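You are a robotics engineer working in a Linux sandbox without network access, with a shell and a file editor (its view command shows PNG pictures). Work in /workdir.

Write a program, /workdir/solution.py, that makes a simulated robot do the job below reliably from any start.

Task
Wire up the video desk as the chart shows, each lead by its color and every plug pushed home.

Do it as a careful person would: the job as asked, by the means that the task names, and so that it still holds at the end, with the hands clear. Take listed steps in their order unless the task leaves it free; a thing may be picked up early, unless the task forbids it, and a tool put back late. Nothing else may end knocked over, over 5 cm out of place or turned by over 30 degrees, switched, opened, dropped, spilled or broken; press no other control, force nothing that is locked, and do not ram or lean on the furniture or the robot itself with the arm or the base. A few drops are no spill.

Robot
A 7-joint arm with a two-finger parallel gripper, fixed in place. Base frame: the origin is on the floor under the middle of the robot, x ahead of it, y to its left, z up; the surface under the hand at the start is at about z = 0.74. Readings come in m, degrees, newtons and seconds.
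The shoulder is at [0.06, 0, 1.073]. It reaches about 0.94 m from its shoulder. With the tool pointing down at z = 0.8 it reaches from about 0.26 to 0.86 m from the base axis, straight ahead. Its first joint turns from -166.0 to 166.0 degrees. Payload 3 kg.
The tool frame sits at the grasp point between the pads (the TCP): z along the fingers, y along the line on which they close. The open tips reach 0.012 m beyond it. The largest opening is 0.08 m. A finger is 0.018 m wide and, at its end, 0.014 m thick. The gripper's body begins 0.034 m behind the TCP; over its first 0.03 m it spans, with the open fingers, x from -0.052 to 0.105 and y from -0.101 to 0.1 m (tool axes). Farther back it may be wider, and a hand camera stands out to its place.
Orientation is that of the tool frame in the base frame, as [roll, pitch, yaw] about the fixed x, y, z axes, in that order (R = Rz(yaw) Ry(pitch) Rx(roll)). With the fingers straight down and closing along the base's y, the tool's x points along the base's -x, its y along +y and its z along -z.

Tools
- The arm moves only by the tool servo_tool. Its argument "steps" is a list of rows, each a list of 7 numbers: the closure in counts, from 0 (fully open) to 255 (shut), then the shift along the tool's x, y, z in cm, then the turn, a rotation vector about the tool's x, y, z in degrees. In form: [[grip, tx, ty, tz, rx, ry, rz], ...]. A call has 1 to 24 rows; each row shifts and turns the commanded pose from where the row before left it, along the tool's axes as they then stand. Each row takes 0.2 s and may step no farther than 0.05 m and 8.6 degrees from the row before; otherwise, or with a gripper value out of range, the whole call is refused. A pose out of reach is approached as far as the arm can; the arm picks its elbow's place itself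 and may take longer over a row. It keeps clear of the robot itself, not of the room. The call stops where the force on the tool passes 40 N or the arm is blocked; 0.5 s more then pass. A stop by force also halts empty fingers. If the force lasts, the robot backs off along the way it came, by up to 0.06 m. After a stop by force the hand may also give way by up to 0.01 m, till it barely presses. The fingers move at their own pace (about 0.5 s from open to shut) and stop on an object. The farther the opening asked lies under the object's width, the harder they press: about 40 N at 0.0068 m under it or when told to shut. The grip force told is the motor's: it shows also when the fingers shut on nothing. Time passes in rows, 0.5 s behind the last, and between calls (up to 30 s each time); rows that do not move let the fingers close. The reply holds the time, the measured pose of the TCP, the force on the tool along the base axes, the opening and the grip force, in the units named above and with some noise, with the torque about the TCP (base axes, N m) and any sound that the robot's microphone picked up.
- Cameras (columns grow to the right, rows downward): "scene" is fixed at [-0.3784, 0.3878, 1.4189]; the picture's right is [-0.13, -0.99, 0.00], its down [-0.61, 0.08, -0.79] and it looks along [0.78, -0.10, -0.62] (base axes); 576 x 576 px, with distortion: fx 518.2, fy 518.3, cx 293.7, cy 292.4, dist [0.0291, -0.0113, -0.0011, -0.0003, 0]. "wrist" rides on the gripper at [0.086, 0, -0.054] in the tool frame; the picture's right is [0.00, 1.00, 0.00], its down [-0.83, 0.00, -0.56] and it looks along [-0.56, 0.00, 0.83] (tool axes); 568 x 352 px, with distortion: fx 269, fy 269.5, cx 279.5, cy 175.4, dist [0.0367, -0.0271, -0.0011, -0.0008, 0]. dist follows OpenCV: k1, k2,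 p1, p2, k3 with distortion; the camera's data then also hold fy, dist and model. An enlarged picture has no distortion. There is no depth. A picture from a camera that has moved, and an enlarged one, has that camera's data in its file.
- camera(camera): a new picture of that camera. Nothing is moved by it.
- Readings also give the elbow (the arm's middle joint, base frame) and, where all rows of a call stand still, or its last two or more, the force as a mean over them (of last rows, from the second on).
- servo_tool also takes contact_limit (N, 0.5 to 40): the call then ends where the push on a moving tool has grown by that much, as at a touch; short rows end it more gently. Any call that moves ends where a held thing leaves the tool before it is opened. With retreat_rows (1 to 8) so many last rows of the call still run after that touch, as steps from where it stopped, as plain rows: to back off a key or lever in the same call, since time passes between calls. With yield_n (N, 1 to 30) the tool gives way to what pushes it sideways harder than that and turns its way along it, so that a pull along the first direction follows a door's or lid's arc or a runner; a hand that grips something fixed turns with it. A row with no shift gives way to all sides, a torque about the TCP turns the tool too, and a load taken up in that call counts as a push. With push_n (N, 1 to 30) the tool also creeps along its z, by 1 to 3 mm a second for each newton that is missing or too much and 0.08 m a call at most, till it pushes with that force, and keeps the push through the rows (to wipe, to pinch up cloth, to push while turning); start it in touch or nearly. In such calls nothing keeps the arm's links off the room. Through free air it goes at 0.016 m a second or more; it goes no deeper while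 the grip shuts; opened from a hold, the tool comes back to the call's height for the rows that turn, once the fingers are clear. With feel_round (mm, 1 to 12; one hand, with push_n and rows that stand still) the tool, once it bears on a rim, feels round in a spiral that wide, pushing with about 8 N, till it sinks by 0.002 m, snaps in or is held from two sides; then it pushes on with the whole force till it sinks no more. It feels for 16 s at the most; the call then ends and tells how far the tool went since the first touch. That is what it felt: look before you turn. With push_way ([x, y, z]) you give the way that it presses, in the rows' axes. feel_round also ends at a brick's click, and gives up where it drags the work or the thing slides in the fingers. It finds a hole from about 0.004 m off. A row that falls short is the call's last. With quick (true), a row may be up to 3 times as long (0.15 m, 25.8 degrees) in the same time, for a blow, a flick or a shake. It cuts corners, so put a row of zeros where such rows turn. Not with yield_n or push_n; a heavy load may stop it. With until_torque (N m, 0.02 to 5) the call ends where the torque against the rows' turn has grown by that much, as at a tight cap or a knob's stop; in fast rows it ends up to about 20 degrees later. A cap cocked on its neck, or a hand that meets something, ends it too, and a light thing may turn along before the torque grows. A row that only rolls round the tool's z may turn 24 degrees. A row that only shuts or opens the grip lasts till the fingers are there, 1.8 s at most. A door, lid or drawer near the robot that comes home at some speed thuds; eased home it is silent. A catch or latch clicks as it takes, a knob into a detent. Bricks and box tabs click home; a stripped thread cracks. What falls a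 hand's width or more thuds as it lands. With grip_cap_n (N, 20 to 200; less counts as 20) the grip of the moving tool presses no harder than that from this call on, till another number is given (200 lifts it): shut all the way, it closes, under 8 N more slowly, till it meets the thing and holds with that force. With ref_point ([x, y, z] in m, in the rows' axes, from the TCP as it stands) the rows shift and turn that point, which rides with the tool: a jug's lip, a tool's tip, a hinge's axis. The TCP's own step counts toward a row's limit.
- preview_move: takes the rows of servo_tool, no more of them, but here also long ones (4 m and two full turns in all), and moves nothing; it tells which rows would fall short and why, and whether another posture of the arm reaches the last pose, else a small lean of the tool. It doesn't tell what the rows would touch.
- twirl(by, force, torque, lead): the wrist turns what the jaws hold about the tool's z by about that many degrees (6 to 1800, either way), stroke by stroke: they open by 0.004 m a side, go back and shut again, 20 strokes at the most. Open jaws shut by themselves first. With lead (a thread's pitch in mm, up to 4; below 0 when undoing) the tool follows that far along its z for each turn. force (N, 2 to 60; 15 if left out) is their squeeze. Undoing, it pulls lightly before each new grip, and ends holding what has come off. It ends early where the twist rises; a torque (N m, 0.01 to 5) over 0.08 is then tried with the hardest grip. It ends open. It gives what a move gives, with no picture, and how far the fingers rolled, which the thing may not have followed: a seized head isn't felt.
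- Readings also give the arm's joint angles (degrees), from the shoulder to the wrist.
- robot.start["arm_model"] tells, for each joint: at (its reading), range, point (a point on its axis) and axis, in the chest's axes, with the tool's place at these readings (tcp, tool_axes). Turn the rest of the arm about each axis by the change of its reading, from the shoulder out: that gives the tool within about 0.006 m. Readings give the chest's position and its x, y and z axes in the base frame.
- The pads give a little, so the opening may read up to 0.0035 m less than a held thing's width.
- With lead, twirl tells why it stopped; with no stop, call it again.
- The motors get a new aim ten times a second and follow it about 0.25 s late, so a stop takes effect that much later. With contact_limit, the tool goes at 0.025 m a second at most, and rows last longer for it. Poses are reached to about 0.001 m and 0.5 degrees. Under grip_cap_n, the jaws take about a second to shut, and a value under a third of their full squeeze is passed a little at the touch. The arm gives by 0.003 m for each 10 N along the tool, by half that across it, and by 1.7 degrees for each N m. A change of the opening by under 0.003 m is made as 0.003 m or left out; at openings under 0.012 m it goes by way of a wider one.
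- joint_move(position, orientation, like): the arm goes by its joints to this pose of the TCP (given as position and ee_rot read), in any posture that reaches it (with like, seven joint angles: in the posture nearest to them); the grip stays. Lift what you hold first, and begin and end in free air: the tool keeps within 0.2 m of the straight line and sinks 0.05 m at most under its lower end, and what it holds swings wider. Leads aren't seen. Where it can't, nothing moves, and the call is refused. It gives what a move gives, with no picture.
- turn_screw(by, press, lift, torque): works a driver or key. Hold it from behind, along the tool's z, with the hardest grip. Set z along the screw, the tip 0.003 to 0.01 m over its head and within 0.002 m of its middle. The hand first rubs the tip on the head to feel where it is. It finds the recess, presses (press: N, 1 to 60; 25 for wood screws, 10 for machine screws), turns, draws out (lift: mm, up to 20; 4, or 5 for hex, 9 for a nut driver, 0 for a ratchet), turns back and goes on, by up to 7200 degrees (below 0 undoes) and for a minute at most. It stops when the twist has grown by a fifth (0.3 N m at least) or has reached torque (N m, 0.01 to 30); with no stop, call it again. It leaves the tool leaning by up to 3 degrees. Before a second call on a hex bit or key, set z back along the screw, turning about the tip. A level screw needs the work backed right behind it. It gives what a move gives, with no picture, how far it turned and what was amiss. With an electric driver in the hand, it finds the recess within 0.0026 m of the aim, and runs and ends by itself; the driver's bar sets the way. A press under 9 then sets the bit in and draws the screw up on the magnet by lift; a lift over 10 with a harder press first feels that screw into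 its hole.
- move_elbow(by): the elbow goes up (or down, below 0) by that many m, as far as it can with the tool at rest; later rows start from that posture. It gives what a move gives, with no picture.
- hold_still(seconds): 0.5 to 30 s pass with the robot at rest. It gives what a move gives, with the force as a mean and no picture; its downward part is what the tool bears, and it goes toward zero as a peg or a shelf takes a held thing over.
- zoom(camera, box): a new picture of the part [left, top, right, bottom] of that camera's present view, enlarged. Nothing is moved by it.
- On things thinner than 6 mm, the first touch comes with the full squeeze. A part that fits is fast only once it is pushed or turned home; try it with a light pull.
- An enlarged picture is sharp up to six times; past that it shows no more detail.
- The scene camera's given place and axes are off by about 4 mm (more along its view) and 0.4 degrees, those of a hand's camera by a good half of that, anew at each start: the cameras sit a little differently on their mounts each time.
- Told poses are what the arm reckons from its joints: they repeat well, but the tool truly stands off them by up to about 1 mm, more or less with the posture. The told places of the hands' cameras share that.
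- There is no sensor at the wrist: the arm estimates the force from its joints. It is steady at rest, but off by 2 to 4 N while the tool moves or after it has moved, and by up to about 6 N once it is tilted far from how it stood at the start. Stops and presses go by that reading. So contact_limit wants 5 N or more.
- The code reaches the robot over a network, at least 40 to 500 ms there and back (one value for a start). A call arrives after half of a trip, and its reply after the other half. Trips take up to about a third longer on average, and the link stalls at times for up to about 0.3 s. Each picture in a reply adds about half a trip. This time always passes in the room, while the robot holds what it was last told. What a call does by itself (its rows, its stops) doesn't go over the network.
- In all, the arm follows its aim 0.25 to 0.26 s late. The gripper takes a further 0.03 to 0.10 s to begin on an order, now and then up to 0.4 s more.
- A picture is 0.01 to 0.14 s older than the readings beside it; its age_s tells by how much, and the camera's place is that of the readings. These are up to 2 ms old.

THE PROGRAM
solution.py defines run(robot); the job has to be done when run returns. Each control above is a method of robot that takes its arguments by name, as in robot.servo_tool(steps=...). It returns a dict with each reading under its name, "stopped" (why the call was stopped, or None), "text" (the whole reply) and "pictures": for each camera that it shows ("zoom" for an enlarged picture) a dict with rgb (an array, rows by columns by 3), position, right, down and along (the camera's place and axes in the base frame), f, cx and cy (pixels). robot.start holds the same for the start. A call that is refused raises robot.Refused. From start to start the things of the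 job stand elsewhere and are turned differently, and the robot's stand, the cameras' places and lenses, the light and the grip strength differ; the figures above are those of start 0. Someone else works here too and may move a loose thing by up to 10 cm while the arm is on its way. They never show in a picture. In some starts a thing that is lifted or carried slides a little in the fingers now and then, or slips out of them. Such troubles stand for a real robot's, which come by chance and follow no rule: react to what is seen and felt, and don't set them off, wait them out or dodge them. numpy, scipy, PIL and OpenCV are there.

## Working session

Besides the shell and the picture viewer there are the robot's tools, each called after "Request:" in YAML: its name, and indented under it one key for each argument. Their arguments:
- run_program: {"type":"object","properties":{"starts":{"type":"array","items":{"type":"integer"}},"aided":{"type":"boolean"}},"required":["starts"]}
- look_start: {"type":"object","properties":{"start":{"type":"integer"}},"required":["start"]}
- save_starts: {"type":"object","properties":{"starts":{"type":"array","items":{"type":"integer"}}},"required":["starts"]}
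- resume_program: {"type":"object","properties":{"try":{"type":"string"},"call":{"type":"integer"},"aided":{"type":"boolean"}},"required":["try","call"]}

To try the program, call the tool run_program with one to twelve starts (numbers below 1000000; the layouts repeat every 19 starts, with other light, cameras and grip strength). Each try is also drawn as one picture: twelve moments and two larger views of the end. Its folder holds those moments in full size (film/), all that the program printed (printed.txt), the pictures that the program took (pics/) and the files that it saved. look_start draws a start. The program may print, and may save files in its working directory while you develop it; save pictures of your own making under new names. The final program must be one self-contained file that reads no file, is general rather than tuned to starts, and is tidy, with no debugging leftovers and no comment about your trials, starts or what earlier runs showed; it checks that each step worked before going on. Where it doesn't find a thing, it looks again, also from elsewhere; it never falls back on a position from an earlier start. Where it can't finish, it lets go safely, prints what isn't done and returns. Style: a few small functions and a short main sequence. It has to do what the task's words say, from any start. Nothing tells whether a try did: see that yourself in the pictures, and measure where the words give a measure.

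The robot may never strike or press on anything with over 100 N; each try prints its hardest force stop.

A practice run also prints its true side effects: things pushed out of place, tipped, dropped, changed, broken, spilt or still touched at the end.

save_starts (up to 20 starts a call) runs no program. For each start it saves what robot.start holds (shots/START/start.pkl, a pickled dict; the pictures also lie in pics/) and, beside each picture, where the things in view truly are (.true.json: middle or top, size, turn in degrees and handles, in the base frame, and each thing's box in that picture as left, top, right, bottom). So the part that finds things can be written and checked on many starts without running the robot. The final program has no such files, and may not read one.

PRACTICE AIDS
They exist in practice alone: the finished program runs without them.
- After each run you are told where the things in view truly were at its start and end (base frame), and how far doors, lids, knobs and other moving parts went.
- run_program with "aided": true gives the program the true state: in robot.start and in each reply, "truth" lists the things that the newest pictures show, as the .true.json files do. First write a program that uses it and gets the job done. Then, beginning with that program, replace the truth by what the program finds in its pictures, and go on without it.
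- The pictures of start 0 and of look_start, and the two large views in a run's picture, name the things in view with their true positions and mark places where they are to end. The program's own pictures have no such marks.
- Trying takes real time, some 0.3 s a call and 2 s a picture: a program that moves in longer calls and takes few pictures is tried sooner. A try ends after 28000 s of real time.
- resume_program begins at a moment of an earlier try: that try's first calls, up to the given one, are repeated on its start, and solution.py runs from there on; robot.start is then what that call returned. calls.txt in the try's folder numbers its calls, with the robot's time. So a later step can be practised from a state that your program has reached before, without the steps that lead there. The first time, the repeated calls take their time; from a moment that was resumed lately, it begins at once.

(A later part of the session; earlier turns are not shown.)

View /workdir/tmp/a.png

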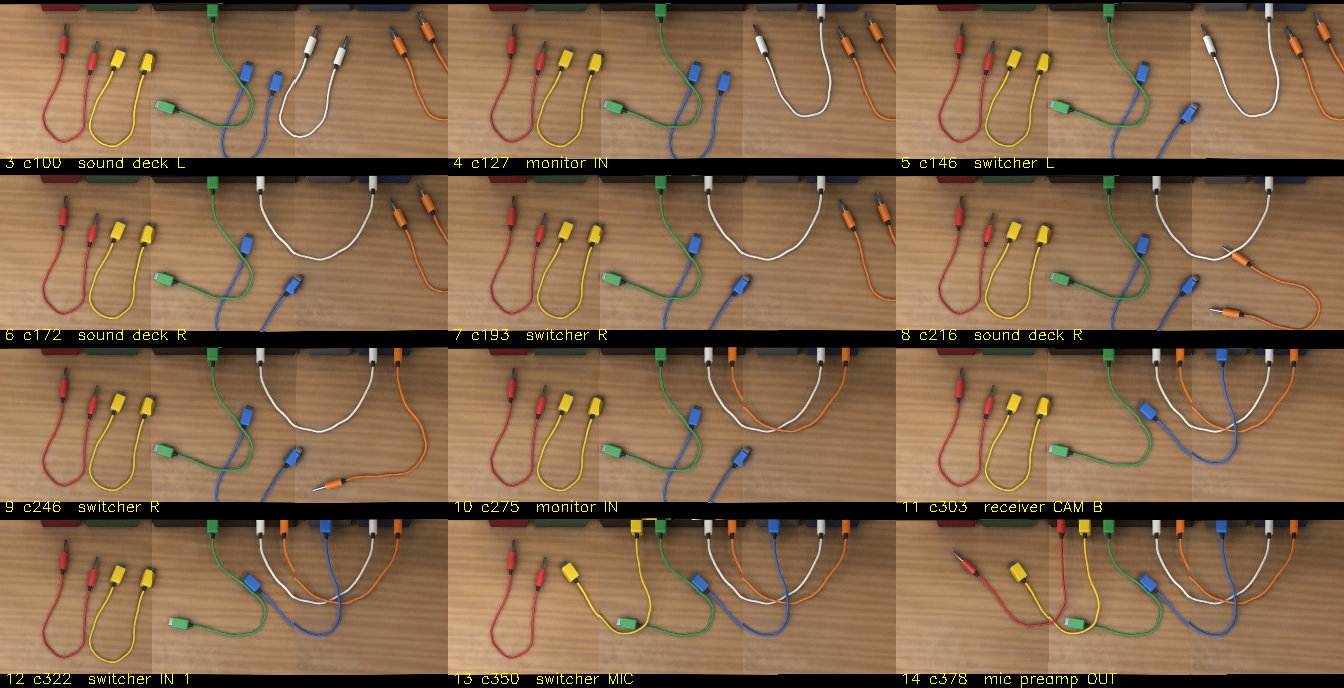

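```bash
cd /workdir; ls; wc -l src/*.py; cat build.sh; cat src/a_base.py src/b_row.py
```

```text
build.sh
cam.py
devtools.py
lib.py
mkres.py
mont.py
pics
plan_off.py
runs
shots
solution.py
src
start0
summ.py
tmp
  235 src/a_base.py
  149 src/b_row.py
  304 src/c_plugs.py
  308 src/d_plan.py
   27 src/dev.py
  267 src/e_work.py
 1290 total
#!/bin/bash
cd /workdir; cat src/[a-z]_*.py src/dev.py > solution.py; python3 -c "import ast;ast.parse(open('solution.py').read())"
"""Wires up the video desk: finds the row of devices, then plugs in both ends of each lead.

Lengths are in metres and angles in degrees. Places are in the desk frame: its origin is on the
table under the middle of the switcher's front, x runs into the devices, y to the left, z up.
A plug's frame is in the middle of its body, with x towards its tip.
"""
from collections import Counter, namedtuple
from functools import cache
from itertools import islice, product, takewhile

import cv2
import numpy as np
from scipy.optimize import least_squares
from scipy.spatial.transform import Rotation

Kind = namedtuple("Kind", "name width height nose")
JACK = Kind("jack", 0.0147, 0.0147, 0.030)
VIDEO = Kind("video", 0.021, 0.015, 0.009)
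BODY, BOOT, CORD = 0.035, 0.009, 0.36  # lengths of a plug's body, of the black sleeve behind it, of a cord
CORD_WIDTH = 0.004

Socket = namedtuple("Socket", "name y kind colour")
CHART = [
    Socket("mic preamp OUT", 0.345, JACK, "red"), Socket("switcher MIC", 0.115, JACK, "red"),
    Socket("receiver CAM A", 0.259, VIDEO, "yellow"), Socket("switcher IN 1", 0.069, VIDEO, "yellow"),
    Socket("receiver CAM B", 0.211, VIDEO, "green"), Socket("switcher IN 2", 0.023, VIDEO, "green"),
    Socket("switcher OUT", -0.023, VIDEO, "blue"), Socket("monitor IN", -0.220, VIDEO, "blue"),
    Socket("switcher L", -0.069, JACK, "white"), Socket("sound deck L", -0.311, JACK, "white"),
    Socket("switcher R", -0.115, JACK, "orange"), Socket("sound deck R", -0.359, JACK, "orange"),
]
MATES = {a: b for a in CHART for b in CHART if a != b and a.colour == b.colour}
LEADS = {socket.colour: frozenset([socket, MATES[socket]]) for socket in CHART}
SOCKET_Z = 0.036
LYING_Z = 0.0075  # height of the axis of a plug on the table

Device = namedtuple("Device", "paint y width depth height")
DEVICES = [
    Device("maroon", 0.345, 0.08, 0.09, 0.070), Device("green", 0.235, 0.11, 0.09, 0.070),
    Device("black", 0.0, 0.30, 0.12, 0.075), Device("grey", -0.220, 0.09, 0.09, 0.070),
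    Device("navy", -0.335, 0.11, 0.09, 0.070),
]
TABLE_Z = 0.74
CAMERA_POSE = np.array([[0, -0.827, -0.562, 0.086], [1, 0, 0, 0],  # the wrist camera in the tool frame
                        [0, -0.562, 0.827, -0.054], [0, 0, 0, 1]])


class Trouble(Exception):
    """A step did not work out."""


# ---------------------------------------------------------------- geometry

def frame(place=(0, 0, 0), yaw=0.0, pitch=0.0, roll=0.0):
    pose = np.eye(4)
    pose[:3, :3] = Rotation.from_euler("xyz", [roll, pitch, yaw], degrees=True).as_matrix()
    pose[:3, 3] = place
    return pose


def nudge(step):
    """The frame for a shift (first three numbers) and a rotation vector (last three)."""
    pose = frame(step[:3])
    pose[:3, :3] = Rotation.from_rotvec(step[3:], degrees=True).as_matrix()
    return pose


def apply(pose, points):
    return np.asarray(points, float) @ pose[:3, :3].T + pose[:3, 3]


def inv(pose):
    return np.linalg.inv(pose)


def angles(pose):
    """Roll, pitch and yaw of a frame."""
    return Rotation.from_matrix(pose[:3, :3]).as_euler("xyz", degrees=True)


def box_corners(xs, ys, zs):
    return np.array(list(product(xs, ys, zs)), float)


def hand_at(place, yaw=0.0, tilt=0.0):
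    """The tool pointing down, its camera looking along yaw, its fingers tilted that way."""
    return frame(place, yaw, 180 - tilt)


def raised(hand, z):
    return frame([0, 0, z - hand[2, 3]]) @ hand


def hand_looking_at(target, distance, yaw=0.0, tilt=0.0):
    return hand_at(target, yaw, tilt) @ frame(-apply(CAMERA_POSE, [0, 0, distance]))


class View:
    """A picture and the pose of its camera."""

    def __init__(self, picture, joints=None):
        self.told = frame(picture["position"])
        self.told[:3, :3] = Rotation.from_matrix(
            np.column_stack([picture[axis] for axis in ("right", "down", "along")])).as_matrix()
        self.pose, self.joints = self.told, joints
        self.rgb = np.ascontiguousarray(picture["rgb"])
        self.focal = np.array([picture["f"], picture.get("fy", picture["f"])])
        self.centre = np.array([picture["cx"], picture["cy"]])
        self.radial = picture.get("dist", (0.0, 0.0))[:2]
        self.fingers = []  # convex solids that hide a part of the picture

    def project(self, points):
        seen = apply(inv(self.pose), points)
        flat = seen[..., :2] / np.maximum(seen[..., 2:], 1e-4)
        r2 = np.minimum((flat ** 2).sum(-1, keepdims=True), 2.0)
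        return flat * (1 + self.radial[0] * r2 + self.radial[1] * r2 ** 2) * self.focal + self.centre

    def scale(self, point):
        """Pixels per metre at that point."""
        return self.focal[0] / apply(inv(self.pose), point)[2]

    def sample(self, points, image=None):
        """Values of the picture, or of an image of its size, at a grid of points in space."""
        pixels = self.project(points).astype(np.float32)
        return cv2.remap(self.rgb if image is None else image, pixels, None, cv2.INTER_LINEAR)


# ---------------------------------------------------------------- the arm

class Arm:
    """The robot, moved and read in the desk frame."""

    def __init__(self, robot):
        self.robot, self.reading, self.model = robot, robot.start, robot.start["arm_model"]
        self.chest = frame(robot.start["chest position"])
        self.desk = frame([0, 0, TABLE_Z])  # in the base frame
        self.mount = np.eye(4)  # how the wrist camera sits off its told pose
        self.offsets = np.zeros(7)  # how the joints stand off their readings
        self.closure = 0.0
        self.heard = Counter()

    def warp(self, joints):
        """Takes what the arm reckons at these joint readings, in the base frame, to the desk frame."""
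        told = true = self.chest
        for turn, offset, point, axis in zip(np.subtract(joints, self.model["at"]), self.offsets,
                                             np.array(self.model["point"]), np.array(self.model["axis"])):
            told, true = (chain @ nudge([*point, *axis * angle]) @ nudge([*-point, 0, 0, 0])
                          for chain, angle in ((told, turn), (true, turn + offset)))
        return inv(self.desk) @ true @ inv(told)

    @property
    def pose(self):
        return self.warp(self.reading["joint angles"]) @ frame(self.reading["position"], *self.reading["ee_rot"][::-1])

    def place(self, view):
        """Sets the pose of a wrist view's camera."""
        view.pose = self.warp(view.joints) @ view.told @ self.mount
        return view

    def reaches(self, hand):
        """Whether the pose is well within the arm's length and the wrist's turn."""
        pose = self.desk @ hand
        wrist = apply(pose, [0, 0, -0.207]) - apply(self.chest, self.model["point"][1])
        along = wrist @ pose[:3, 2]
        across = np.linalg.norm(wrist - along * pose[:3, 2])
        turn = angles(frame(yaw=np.degrees(np.arctan2(wrist[1], wrist[0]))).T @ pose @ hand_at([0, 0, 0]))[2]
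        return np.hypot(across - 0.088, along) < 0.705 and -105 < turn < 150

    def listen(self, reply):
        """Counts the sounds that a reply tells of, and hands it on."""
        for line in reply["text"].splitlines():
            if line.startswith("heard"):
                self.heard.update(sound for sound in ("snap", "pop") if sound in line)
        return reply

    def rows(self, steps, **limits):
        """Runs tool steps; tells whether they all ran."""
        for first in range(0, len(steps), 24):
            rows = [[self.closure, *map(float, step)] for step in steps[first:first + 24]]
            self.reading = self.listen(self.robot.servo_tool(steps=rows, **limits))
            if self.reading["stopped"]:
                return False
        return True

    def line(self, goal, stride=0.035, **limits):
        """Goes straight to the pose; tells whether nothing stopped it."""
        now = self.pose
        shift = goal[:3, 3] - now[:3, 3]
        turn = Rotation.from_matrix(now[:3, :3].T @ goal[:3, :3]).as_rotvec(degrees=True)
        count = int(max(np.linalg.norm(shift) / stride, np.linalg.norm(turn) / 7)) + 1
        steps = [[*(100 * shift / count) @ (now @ nudge([0, 0, 0, *turn * i / count]))[:3, :3], *turn / count]
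                 for i in range(count)]
        return self.rows(steps + [np.zeros(6)], **limits)

    def go(self, goal, within=0.004, **options):
        """Goes to the pose through free air, correcting till it is that near."""
        for _ in range(3):
            if not self.line(goal, **options):
                raise Trouble("the arm was stopped: " + self.reading["stopped"])
            miss = np.linalg.norm(self.pose[:3, 3] - goal[:3, 3])
            if miss < within:
                return
        if miss > 0.004:
            raise Trouble("the arm does not get there")

    def straighten(self):
        """Brings the elbow back up from wherever it has drifted."""
        self.reading = self.listen(self.robot.move_elbow(by=0.2))

    def open(self, width):
        self.closure = 255 * (1 - width / 0.08)
        self.rows([np.zeros(6)])

    def look(self, points=None):
        """A wrist picture, enlarged to the given points if there are any."""
        if points is None:
            picture = self.listen(self.robot.camera(camera="wrist"))["pictures"]["wrist"]
        else:
            whole = View(self.robot.start["pictures"]["wrist"])
            whole.pose = self.pose @ CAMERA_POSE
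            pixels, size = whole.project(points), np.array(whole.rgb.shape[1::-1])
            span = size * np.clip(np.max(np.ptp(pixels, axis=0) / size), 1 / 6, 1)
            corner = np.clip((pixels.min(0) + pixels.max(0) - span) / 2, 0, size - span)
            box = [int(edge) for edge in (*corner, *(corner + span))]
            picture = self.listen(self.robot.zoom(camera="wrist", box=box))["pictures"]["zoom"]
        view, gap = self.place(View(picture, self.reading["joint angles"])), self.reading["opening"] / 2
        view.fingers = [apply(self.pose, box_corners((-0.011, 0.011), (side * (gap - 0.002), side * (gap + 0.03)),
                                                     (-0.03, 0.015))) for side in (-1, 1)]
        return view

    def look_from_scene(self):
        view = View(self.robot.camera(camera="scene")["pictures"]["scene"])
        view.pose = inv(self.desk) @ view.told
        return view


# ---------------------------------------------------------------- finding the devices

WOOD = 0.28 - 0.32j  # the table's tint in plain light


def tints(rgb):
    """Each pixel's red and blue over its green, on a log scale, as a complex number."""
    level = np.log(cv2.GaussianBlur(rgb, (0, 0), 0.8).astype(np.float32) + 10)
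    return level[..., 0] - level[..., 1] + 1j * (level[..., 2] - level[..., 1])


def median_tint(tint):
    return np.median(tint.real) + 1j * np.median(tint.imag)


def paints(rgb):
    """Masks of the devices' paints and of the wooden table, with the light's cast taken out."""
    tint, light = tints(rgb), rgb.max(-1)
    tint += WOOD - median_tint(np.append(tint[abs(tint - WOOD) < 0.25], WOOD))
    red, blue, plain = tint.real, tint.imag, abs(tint) < 0.3
    return {"maroon": (red > 0.55) & (blue > -0.15), "green": (red < -0.05) & (blue < -0.1),
            "navy": (blue > 0.15) & (red < 0.05), "black": plain & (light < 72),
            "grey": plain & (light > 32) & (light < 142), "wood": (abs(tint - WOOD) < 0.2) & (light > 47)}


def row_marks():
    """Points on and beside the devices, by the paint that shows there."""
    marks = {"wood": [(0.01, side * 0.405, 0) for side in (-1, 1)]}
    for device in DEVICES:
        ys = device.y + np.linspace(-1, 1, 3) * (device.width / 2 - 0.008)
        marks[device.paint] = [(x, y, z) for y in ys for x, z in (
            (0, 0.008), (0.005, device.height), (device.depth - 0.03, device.height))]
        marks["wood"] += [(-0.01, y, 0) for y in ys]
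    return marks


def row_likeness(views, poses):
    """For each pose (x, y, yaw) of the row, the share of its marks that the views bear out."""
    cos, sin = np.cos(np.radians(poses[:, 2:])), np.sin(np.radians(poses[:, 2:]))
    score = np.zeros(len(poses))
    for view in views:
        masks = paints(view.rgb)
        for paint, points in row_marks().items():
            x, y, z = np.array(points).T
            mask = cv2.GaussianBlur(masks[paint].astype(np.float32), (0, 0), 1.5)
            spots = np.stack([poses[:, :1] + cos * x - sin * y, poses[:, 1:2] + sin * x + cos * y,
                              z + 0 * cos], -1)
            seen = [view.sample(part, mask) for part in np.array_split(spots, len(spots) // 30000 + 1)]
            score += np.vstack(seen).mean(1) * (0.1 if paint in ("black", "grey") else 0.2)
    return score / len(views)


def fit_row(views, poses):
    """The likeliest pose of the row near any of the given ones, and its likeness."""
    around = np.array(list(product((-1, 0, 1), repeat=3))) * [0.01, 0.01, 1.5]
    for scale in (1, 1, 0.5, 0.5, 0.25, 0.25):
        best = poses[np.argsort(-row_likeness(views, poses))[:30]]
        poses = np.unique((best[:, None] + scale * around).reshape(-1, 3), axis=0)
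    score = row_likeness(views, poses)
    x, y, yaw = poses[score.argmax()]
    return frame([x, y, 0], yaw), score.max()


def find_row(arm):
    """Sets the desk frame to about a centimetre, from the scene picture and then from the front."""
    reach, bearing, skew = np.array(list(product(
        np.arange(0.45, 0.95, 0.025), np.arange(-150, 150, 2.0), np.arange(-40, 41, 4.0)))).T
    anywhere = np.column_stack([reach * np.cos(np.radians(bearing)), reach * np.sin(np.radians(bearing)),
                                bearing + skew])
    nearby = np.array(list(product(np.arange(-0.12, 0.13, 0.015), np.arange(-0.12, 0.13, 0.015),
                                   np.arange(-15, 16, 2.5))))
    for swing in (0, 35, -70, 70):
        arm.desk = frame([0, 0, TABLE_Z])
        if swing:
            arm.go(frame(yaw=swing) @ arm.pose)
        arm.desk = arm.desk @ fit_row([arm.look_from_scene()], anywhere)[0]
        arm.go(hand_at([-0.25, 0, 0.30], tilt=5))
        pose, likeness = fit_row([arm.look()], nearby)
        if likeness > 0.6:
            arm.desk = arm.desk @ pose
            return
    raise Trouble("the devices were not found")


FACE_STEP = 0.00025  # size of a pixel in a straightened picture of the devices' fronts


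def rim_pattern(kind):
    """The bright rim round a socket's mouth, as in a straightened picture."""
    y, z = np.meshgrid(np.arange(-42, 43) * FACE_STEP, np.arange(-26, 27) * FACE_STEP)
    off = np.hypot(y, z) - 0.0041 if kind is JACK else np.maximum(abs(y) - 0.00795, abs(z) - 0.00315)
    return np.exp(-(off / 0.0006) ** 2).astype(np.float32)


def find_rim(view, socket, slack):
    """Where the socket's mouth shows on the devices' front plane, if it does."""
    pattern = rim_pattern(socket.kind)
    rows, columns = (np.arange(-(n // 2) - int(slack / FACE_STEP), n // 2 + int(slack / FACE_STEP) + 1)
                     for n in pattern.shape)
    y, z = np.meshgrid(socket.y + columns * FACE_STEP, SOCKET_Z + rows * FACE_STEP)
    face = view.sample(np.dstack([0 * y, y, z])).min(-1).astype(np.float32)
    lines = cv2.morphologyEx(face, cv2.MORPH_TOPHAT, np.ones((9, 9)))
    _, likeness, _, (column, row) = cv2.minMaxLoc(cv2.matchTemplate(lines, pattern, cv2.TM_CCOEFF_NORMED))
    spot = row + pattern.shape[0] // 2, column + pattern.shape[1] // 2
    return np.array([0, y[spot], z[spot]]) if likeness > 0.6 else None


def calibrate(arm, views, slack):
    """Corrects the desk frame, the camera's mount and the joints' zeros so that the sockets show where they belong.

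    Gives the sockets that then do.
    """
    sights = [(view, socket, find_rim(view, socket, slack)) for view in views for socket in CHART]
    sights = [(view, socket, view.project(spot)) for view, socket, spot in sights if spot is not None]
    if len(sights) < len(CHART):
        return set()
    start = frame([*arm.desk[:2, 3], TABLE_Z], angles(arm.desk)[2])

    def misses(q):
        arm.desk, arm.mount, arm.offsets = start @ frame(q[:3], q[3]), nudge(q[4:10]), q[10:]
        for view in views:
            arm.place(view)
        return np.array([(view.project([0, socket.y, SOCKET_Z]) - pixel) / view.scale([0, socket.y, SOCKET_Z])
                         for view, socket, pixel in sights])

    spread, q = np.array([0.05, 0.05, 0.0003, 10] + [0.003] * 3 + [0.25] * 3 + [0.15] * 7), np.zeros(17)
    for within in (0.01, 0.001):
        q = least_squares(lambda q: np.append(np.arctan(misses(q) / within) * within / 0.0002, q / spread),
                          q, x_scale=spread, max_nfev=20).x
    miss = np.hypot(*misses(q).T)
    debug("calib", len(sights), np.round(q * ([1000] * 3 + [1] + [1000] * 3 + [1] * 10), 2), np.round(np.percentile(miss * 1000, [50, 90, 100]), 2))
    return {socket for (_, socket, _), off in zip(sights, miss) if off < 0.001}


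def survey(arm):
    """Finds the row, then measures its sockets from several sides."""
    for _ in range(3):
        find_row(arm)
        views = []
        for y, side in ((0.28, 1), (0.07, -1), (-0.08, 1), (-0.29, -1)):
            for distance, yaw, tilt in ((0.25, 28 * side, 0), (0.19, 0, 12), (0.22, -28 * side, 25)):
                arm.go(hand_looking_at([0, y, SOCKET_Z], distance, yaw, tilt))
                views.append(arm.look([[0, y + way * 0.11, SOCKET_Z] for way in (-1, 1)]))
        calibrate(arm, views, 0.018)
        if len(calibrate(arm, views, 0.004)) >= len(CHART) - 1:
            return
    raise Trouble("the sockets were not found")
```

```bash
cd /workdir; cat src/c_plugs.py
```

```text
# ---------------------------------------------------------------- finding the plugs

# For each colour, the range of its hue and the strength from which it counts, seen from the wood's tint.
HUES = {"red": (-8, 38, 0.35), "orange": (-77, -28, 0.22), "yellow": (-125, -79, 0.27),
        "green": (-185, -145, 0.40), "blue": (108, 152, 0.62)}
WHITE = -0.245 + 0.27j
KINDS = {socket.colour: socket.kind for socket in CHART}
MAP_STEP = 0.001  # size of a pixel in a map of the table


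def ramp(value, low, high):
    return np.clip((value - low) / (high - low), 0, 1)


class Palette:
    """Tells the colours apart, by their difference from the table's under the present light."""

    def __init__(self, view):
        table = view.sample(table_grid((-0.25, -0.03), (-0.25, 0.25)))
        self.wood = median_tint(tints(table)[table.min(-1) > 0])

    def mask(self, rgb, colour):
        """How surely each pixel is of that colour, "black", or "other" than the table."""
        tint, light = tints(rgb) - self.wood, rgb.mean(-1) / np.median(rgb.mean(-1))
        if colour == "other":
            sure = ramp(abs(tint), 0.14, 0.22)
        elif colour == "black":
            sure = ramp(light, 0.75, 0.5) * ramp(abs(tint - WHITE), 0.3, 0.2)
        elif colour == "white":
            sure = ramp(light, 0.75, 1.05) * ramp(abs(tint - WHITE), 0.27, 0.15)
        else:
            low, high, strength = HUES[colour]
            off = abs(np.angle(tint * np.exp(-0.5j * np.radians(low + high)), deg=True)) - (high - low) / 2
            sure = ramp(abs(tint), 0.7 * strength, 1.3 * strength) * ramp(off, 3, -3)
        return sure.astype(np.float32)


def table_grid(xs, ys):
    x, y = np.meshgrid(np.arange(*xs, MAP_STEP), np.arange(*ys, MAP_STEP))
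    return np.dstack([x, y, LYING_Z + 0 * x])


def body_shape(kind):
    """Points that span a plug's body."""
    if kind is JACK:
        rings = ((-BODY / 2, 0.0063), (0.0004 - BODY / 2, 0.0071), (0.0012 - BODY / 2, 0.0074), (BODY / 2, 0.0073))
        return np.array([(x, radius * np.cos(turn), radius * np.sin(turn))
                         for x, radius in rings for turn in np.linspace(0, 2 * np.pi, 24, endpoint=False)])
    ways = np.array([way for way in product((-2, -1, 0, 1, 2), repeat=3) if max(map(abs, way)) == 2], float)
    corners = np.array(list(product((-1, 1), repeat=3))) * (np.array([BODY, kind.width, kind.height]) / 2 - 0.0023)
    ways *= 0.0023 / np.linalg.norm(ways, axis=1, keepdims=True)
    return np.vstack([corner + ways[(ways * corner >= 0).all(1)] for corner in corners])


PIN = np.array([(BODY / 2 + x, radius * np.cos(turn), radius * np.sin(turn))
                for x, radius in ((0, 0.0031), (0.0275, 0.0031), (0.03, 0.0015))
                for turn in np.linspace(0, 2 * np.pi, 16, endpoint=False)])
BLADE = box_corners((BODY / 2, BODY / 2 + VIDEO.nose), (-0.007, 0.007), (-0.0025, 0.0025))
TAIL = box_corners((-BODY / 2, -BODY / 2 - BOOT - 0.004), (-0.004, 0.004), (-0.004, 0.004))


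def seated(socket):
    """The frame of a plug that is home in the socket."""
    return frame([-BODY / 2, socket.y, SOCKET_Z])


def covered(view, solids):
    """The pixels that lie within any of these convex solids."""
    image = np.zeros(view.rgb.shape[:2], np.uint8)
    for points in solids:
        cv2.fillConvexPoly(image, cv2.convexHull(np.clip(view.project(points), -9999, 9999).astype(np.int32)), 1)
    return image


def blurred(layer, width):
    return cv2.GaussianBlur(layer, (0, 0), width / MAP_STEP)


class Map:
    """The table as seen from above: a layer for each colour, taken from the nearest view."""

    def __init__(self, views, palette, done):
        self.grid = table_grid((-0.34, 0), (-0.56, 0.56))
        self.eyes = [view.pose[:3, 3] for view in views]
        solids = [box_corners((-0.002, 0.1), (d.y - d.width / 2 - 0.002, d.y + d.width / 2 + 0.002), (0, d.height))
                  for d in DEVICES]
        solids += [apply(seated(socket), 1.2 * body_shape(socket.kind)) for socket in done]
        nearest = np.full(self.grid.shape[:2], np.inf)
        self.layers = {name: np.zeros(nearest.shape, np.float32) for name in (*KINDS, "black", "other")}
        for view in views:
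            distance = np.linalg.norm(self.grid - view.pose[:3, 3], axis=-1) / view.focal[0]
            better = (view.sample(self.grid, 1 - covered(view, solids + view.fingers)) > 0) & (distance < nearest)
            nearest[better] = distance[better]
            for name, layer in self.layers.items():
                layer[better] = view.sample(self.grid, palette.mask(view.rgb, name))[better]

    def pixels(self, points):
        return ((np.asarray(points)[..., :2] - self.grid[0, 0, :2]) / MAP_STEP).astype(np.float32)

    def at(self, layer, points):
        pixels = self.pixels(points)
        return cv2.remap(layer, pixels.reshape(1, -1, 2), None, cv2.INTER_LINEAR).reshape(pixels.shape[:-1])

    def shadow(self, solid, margin):
        """The pixels that a convex solid hides, with a margin round them."""
        eye = min(self.eyes, key=lambda eye: np.linalg.norm(eye - solid[0]))
        hull = cv2.convexHull(self.pixels(eye + (solid - eye) * (eye[2] - LYING_Z) / (eye[2] - solid[:, 2:])))
        image = cv2.fillConvexPoly(np.zeros(self.grid.shape[:2], np.uint8), hull.round().astype(np.int32), 1)
        return cv2.dilate(image, np.ones((3, 3)), iterations=round(margin / MAP_STEP)) > 0

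    def foreign(self, colours):
        """A layer of the things that have one of these colours."""
        return cv2.morphologyEx(np.max([self.layers[name] for name in colours], axis=0), cv2.MORPH_OPEN, np.ones((3, 3)))

    def trace(self, plug, colour, length=0.16):
        """Frames every 5 mm along that length of the plug's cord, each facing the plug."""
        own, poses = blurred(self.layers[colour], 0.0015), [plug @ frame([-BODY / 2 - BOOT, 0, 0])]
        onward = [(-0.004 * step, 0, 0) for step in (1, 2, 3, 4)]
        while 0.005 * len(poses) <= length:
            ways = [poses[-1] @ frame(yaw=turn) for turn in range(-32, 33, 4)]
            seen = [self.at(own, apply(way, onward)).mean() - 0.01 * abs(i - 8) for i, way in enumerate(ways)]
            if max(seen) < 0.1:
                break
            poses.append(ways[np.argmax(seen)] @ frame([-0.005, 0, 0]))
        return poses

    def crossings(self, plug, colour):
        """For each lead that lies over the plug's cord, how far from the plug it first does."""
        cord = self.trace(plug, colour, 0.25)
        cord += [cord[-1] @ frame([-0.005 * step, 0, 0]) for step in (1, 2)]
        spots = np.hstack([apply(pose, table_grid((0, 0.0045), (-0.003, 0.0035)))[:, ::-1] for pose in cord[1:]])
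        hidden = self.at(self.layers[colour], spots).max(0) < 0.6
        under = {other: np.flatnonzero(hidden & (self.at(self.layers[other], spots[3]) > 0.6)) for other in LEADS}
        return {other: steps[1] * MAP_STEP for other, steps in under.items() if len(steps) > 1}

    def stretches(self, colour):
        """Frames along the lead's cord, wherever that shows."""
        own, line = blurred(self.layers[colour], 0.0015), [(x, 0, 0) for x in np.linspace(-0.012, 0.012, 9)]
        for spot in self.grid[(own > 0.7) & (blurred(own, 0.006) < 0.4)][::12]:
            ways = [frame(spot, yaw) for yaw in range(-90, 90, 6)]
            seen = [self.at(own, apply(way, line)).mean() for way in ways]
            if max(seen) > 0.6:
                yield ways[np.argmax(seen)]

    def litter(self, plug, cord, colour):
        """A layer of everything but this plug and the traced stretch of its cord."""
        kind = KINDS[colour]
        line = cv2.polylines(np.zeros(self.grid.shape[:2], np.uint8),
                             [self.pixels([pose[:3, 3] for pose in [plug, *cord]]).round().astype(np.int32)], False, 1, 11)
        itself = self.shadow(apply(plug, body_shape(kind)), 0.003) | (line > 0)
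        nose = self.shadow(apply(plug, PIN if kind is JACK else BLADE), 0.003)
        others = self.foreign(set(KINDS) - {colour}) * (1 - self.layers[colour])
        return np.where(itself, others, np.where(nose, self.foreign(HUES), self.layers["other"]))

    def plugs(self, colour):
        """Frames of the loose plugs of that colour, the clearest first."""
        kind, bulk, found = KINDS[colour], blurred(self.layers[colour], 0.006), []
        crossed = self.foreign(set(KINDS) - {colour})
        for _ in range(5):
            spot = np.unravel_index(bulk.argmax(), bulk.shape)
            if bulk[spot] < 0.33:
                break
            poses = np.array([frame(self.grid[spot], yaw) @ frame([dx, dy, 0]) for yaw in range(0, 360, 8)
                              for dx in np.arange(-0.012, 0.013, 0.003) for dy in (-0.003, 0, 0.003)])
            filled, score = self.plug_likeness(poses, colour, crossed)
            opposed = poses[:, :3, 0] @ poses[score.argmax(), :3, 0] < 0
            likeness, best = max((score[i] + 0.02 * len(self.trace(poses[i], colour, 0.075)), i)
                                 for i in (score.argmax(), (score - 9 * ~opposed).argmax()))
            if filled[best] > 0.6:
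                found.append((likeness, poses[best]))
            bulk[self.shadow(apply(poses[best], body_shape(kind)), 0.006)] = 0
            bulk[spot] = 0
        return [pose for _, pose in sorted(found, key=lambda item: -item[0])]

    def plug_likeness(self, poses, colour, crossed):
        """For each pose, how well the colour fills a body there, and how like a plug the place is in all."""
        kind, half, own, black = KINDS[colour], BODY / 2, self.layers[colour], self.layers["black"]

        def share(layer, xs, ys):
            patch = np.array(list(product(np.linspace(*xs, 7), np.linspace(*ys, 4))))
            spots = patch @ poses[:, :2, :2].transpose(0, 2, 1) + poses[:, None, :2, 3]
            return np.concatenate([self.at(layer, part).mean(1) for part in np.array_split(spots, 4)])

        side = kind.width / 2
        filled = share(np.maximum(own, 0.6 * crossed), (0.002 - half, half - 0.002), (0.002 - side, side - 0.002))
        beside = sum(share(own, (-half, half), (way * (side + 0.002), way * (side + 0.006))) for way in (-1, 1))
        sleeve = share(black, (-half - 0.008, -half - 0.002), (-0.0015, 0.0015))
        cord = share(own, (-half - 0.020, -half - 0.011), (-0.002, 0.002))
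        ahead = share(own, (half + 0.003, half + 0.018), (-0.002, 0.002))
        nose = share(black, (half + 0.002, half + kind.nose), (-0.002, 0.002) if kind is JACK else (-0.006, 0.006))
        return filled, filled - 0.5 * beside + 0.2 * sleeve + 0.3 * cord - 0.3 * ahead + 0.1 * nose

    def loose(self, done):
        """The frames of the loose plugs, by the sockets that they are to go in."""
        loose = {}
        for colour in KINDS:
            sockets = [socket for socket in CHART if socket.colour == colour and socket not in done]
            plugs = sorted(self.plugs(colour)[:len(sockets)] if sockets else [], key=lambda plug: -plug[1, 3])
            if len(plugs) < len(sockets):
                sockets = [min(sockets, key=lambda socket: abs(socket.y - plug[1, 3])) for plug in plugs]
            loose.update(zip(sockets, plugs))
        return loose


def outline(view, pose, shape, others, spacing=0.0012):
    """Points along the shape's outline in the view, but for those over the other shapes; and the outward ways."""
    pixels = view.project(apply(pose, shape))
    hull = cv2.convexHull(pixels.astype(np.float32), returnPoints=False)[:, 0]
    hull = np.append(hull, hull[0])
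    sides = np.diff(pixels[hull], axis=0)
    lengths = np.linalg.norm(sides, axis=1) + 1e-9
    ends = np.cumsum(lengths)
    along = np.arange(0, ends[-1], spacing * view.scale(pose[:3, 3]))
    side = np.searchsorted(ends, along)
    rest = ((ends[side] - along) / lengths[side])[:, None]
    points = rest * shape[hull[side]] + (1 - rest) * shape[hull[side + 1]]
    free = view.sample(apply(pose, points)[None], covered(view, [apply(pose, other) for other in others]))[0] == 0
    return points[free], ((sides / lengths[:, None])[side, ::-1] * [1, -1])[free]


def find_edges(view, mask, spots, ways, reach):
    """Looks across an outline for the end of the mask; gives the pixels found and how clear each is."""
    scale = view.scale(spots[0])
    depth = max(3, int(2 * 0.0006 * scale))
    offsets = np.arange(-int(2 * reach * scale) - depth, int(2 * reach * scale) + depth + 1) / 2
    across = (view.project(spots)[:, None] + offsets[:, None] * ways[:, None]).astype(np.float32)
    kernel = np.sign(np.arange(depth, -depth - 1, -1, dtype=np.float32))[None] / depth
    drop = cv2.filter2D(cv2.remap(mask, across, None, cv2.INTER_LINEAR), -1, kernel)
    shades = cv2.remap(cv2.GaussianBlur(view.rgb, (0, 0), 1).astype(np.float32), across, None, cv2.INTER_LINEAR)
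    change = np.linalg.norm(cv2.filter2D(np.sqrt(shades), -1, kernel), axis=-1)
    near = cv2.dilate(drop, np.ones((1, depth + 1)))
    best = (np.maximum(near, 0) * change)[:, depth:-depth].argmax(1) + depth
    rows = np.arange(len(best))
    return across[rows, best], ramp(near[rows, best], 0.15, 0.5)


def fit_outline(view, mask, outline_at, guess, spread):
    """The frame near the guess whose outline lies on the mask's edges; its outline points, and which of them do."""
    step, spread, scale = np.zeros(6), np.array(spread), view.scale(guess[:3, 3])
    for reach in (0.006, 0.004, 0.003, 0.002, 0.0012):
        points, ways = outline_at(guess @ nudge(step))
        found, clear = find_edges(view, mask, apply(guess @ nudge(step), points), ways, reach)

        def misses(step):
            return ((view.project(apply(guess @ nudge(step), points)) - found) * ways).sum(1) / scale

        step = least_squares(lambda step: np.append(clear * np.arctan(misses(step) / (reach / 4)), step / spread),
                             step, x_scale=spread, max_nfev=15).x
    return guess @ nudge(step), points, clear * (abs(misses(step)) < 0.0005)


def fit_lying(view, palette, colour, guess):
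    """The frame of a plug on the table."""
    body = body_shape(KINDS[colour])
    pose = fit_outline(view, palette.mask(view.rgb, colour), lambda pose: outline(view, pose, body, [TAIL]),
                       guess, [0.005, 0.005, 0.0002, 0.3, 0.3, 10])[0]
    return frame([*pose[:2, 3], LYING_Z], angles(pose)[2])


def fit_seated(view, palette, socket):
    """The frame of the plug in the socket, from the outline of its rear half; None if no plug shows there."""
    body, light = body_shape(socket.kind), view.rgb.max(-1).astype(np.float32)
    top = np.median(view.sample(apply(seated(socket), box_corners((-0.012, -0.008), (-0.002, 0.002), [0.007]))[None], light))
    mask = palette.mask(view.rgb, socket.colour) * ramp(light, 0.45 * top, 0.65 * top + 1)

    def rear(pose):
        points, ways = outline(view, pose, body, [TAIL], 0.0008)
        return points[points[:, 0] < 0.004], ways[points[:, 0] < 0.004]

    for gap in np.arange(0, socket.kind.nose, 0.005):
        pose, points, good = fit_outline(view, mask, rear, frame([-gap, 0, 0]) @ seated(socket),
                                         [0.005, 0.002, 0.0005, 1, 1, 5])
        end = points[:, 0] < 0.002 - BODY / 2
        debug("  seat", socket.name, np.round((inv(seated(socket)) @ pose)[:3, 3] * 1000, 1), np.round(angles(pose), 1), round(good[end].mean(), 2), round(good[~end].mean(), 2))
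        if min(good[end].mean(), good[~end].mean()) > 0.65:
            return pose
    return None


def fit_held(view, palette, colour, guess):
    """The frame of the plug between the fingers, from the outline of its two ends; None if these don't show."""
    kind, body = KINDS[colour], body_shape(KINDS[colour])
    mask = np.maximum(palette.mask(view.rgb, colour), palette.mask(view.rgb, "other") * (1 - covered(view, view.fingers)))

    def ends(pose):
        parts = [outline(view, pose, body, [TAIL, PIN * [1, 1.3, 1]] if kind is JACK else [TAIL], 0.0006)]
        parts += [outline(view, pose, PIN, [1.1 * body], 0.0006)] if kind is JACK else []
        points, ways = map(np.vstack, zip(*parts))
        keep = (points[:, 0] < 0.003 - BODY / 2) | (points[:, 0] > BODY / 2 - 0.003) & (abs(points[:, 1]) < kind.width / 2 - 0.0025)
        return points[keep], ways[keep]

    fits = []
    for pitch, back in product((0, -7, 7), (0, -0.005, 0.005)):
        pose, points, good = fit_outline(view, mask, ends, guess @ frame([back, 0, 0], pitch=pitch),
                                         [0.004, 0.002, 0.003, 0.3, 8, 0.5])
        front = points[:, 0] > 0
        fits.append((min(good[front].sum() / max(front.sum(), 8), good[~front].mean()), pose))
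        if fits[-1][0] > 0.8:
            break
    share, pose = max(fits, key=lambda fit: fit[0])
    debug("  share", round(share, 2), len(fits))
    return pose if share > 0.55 else None
```

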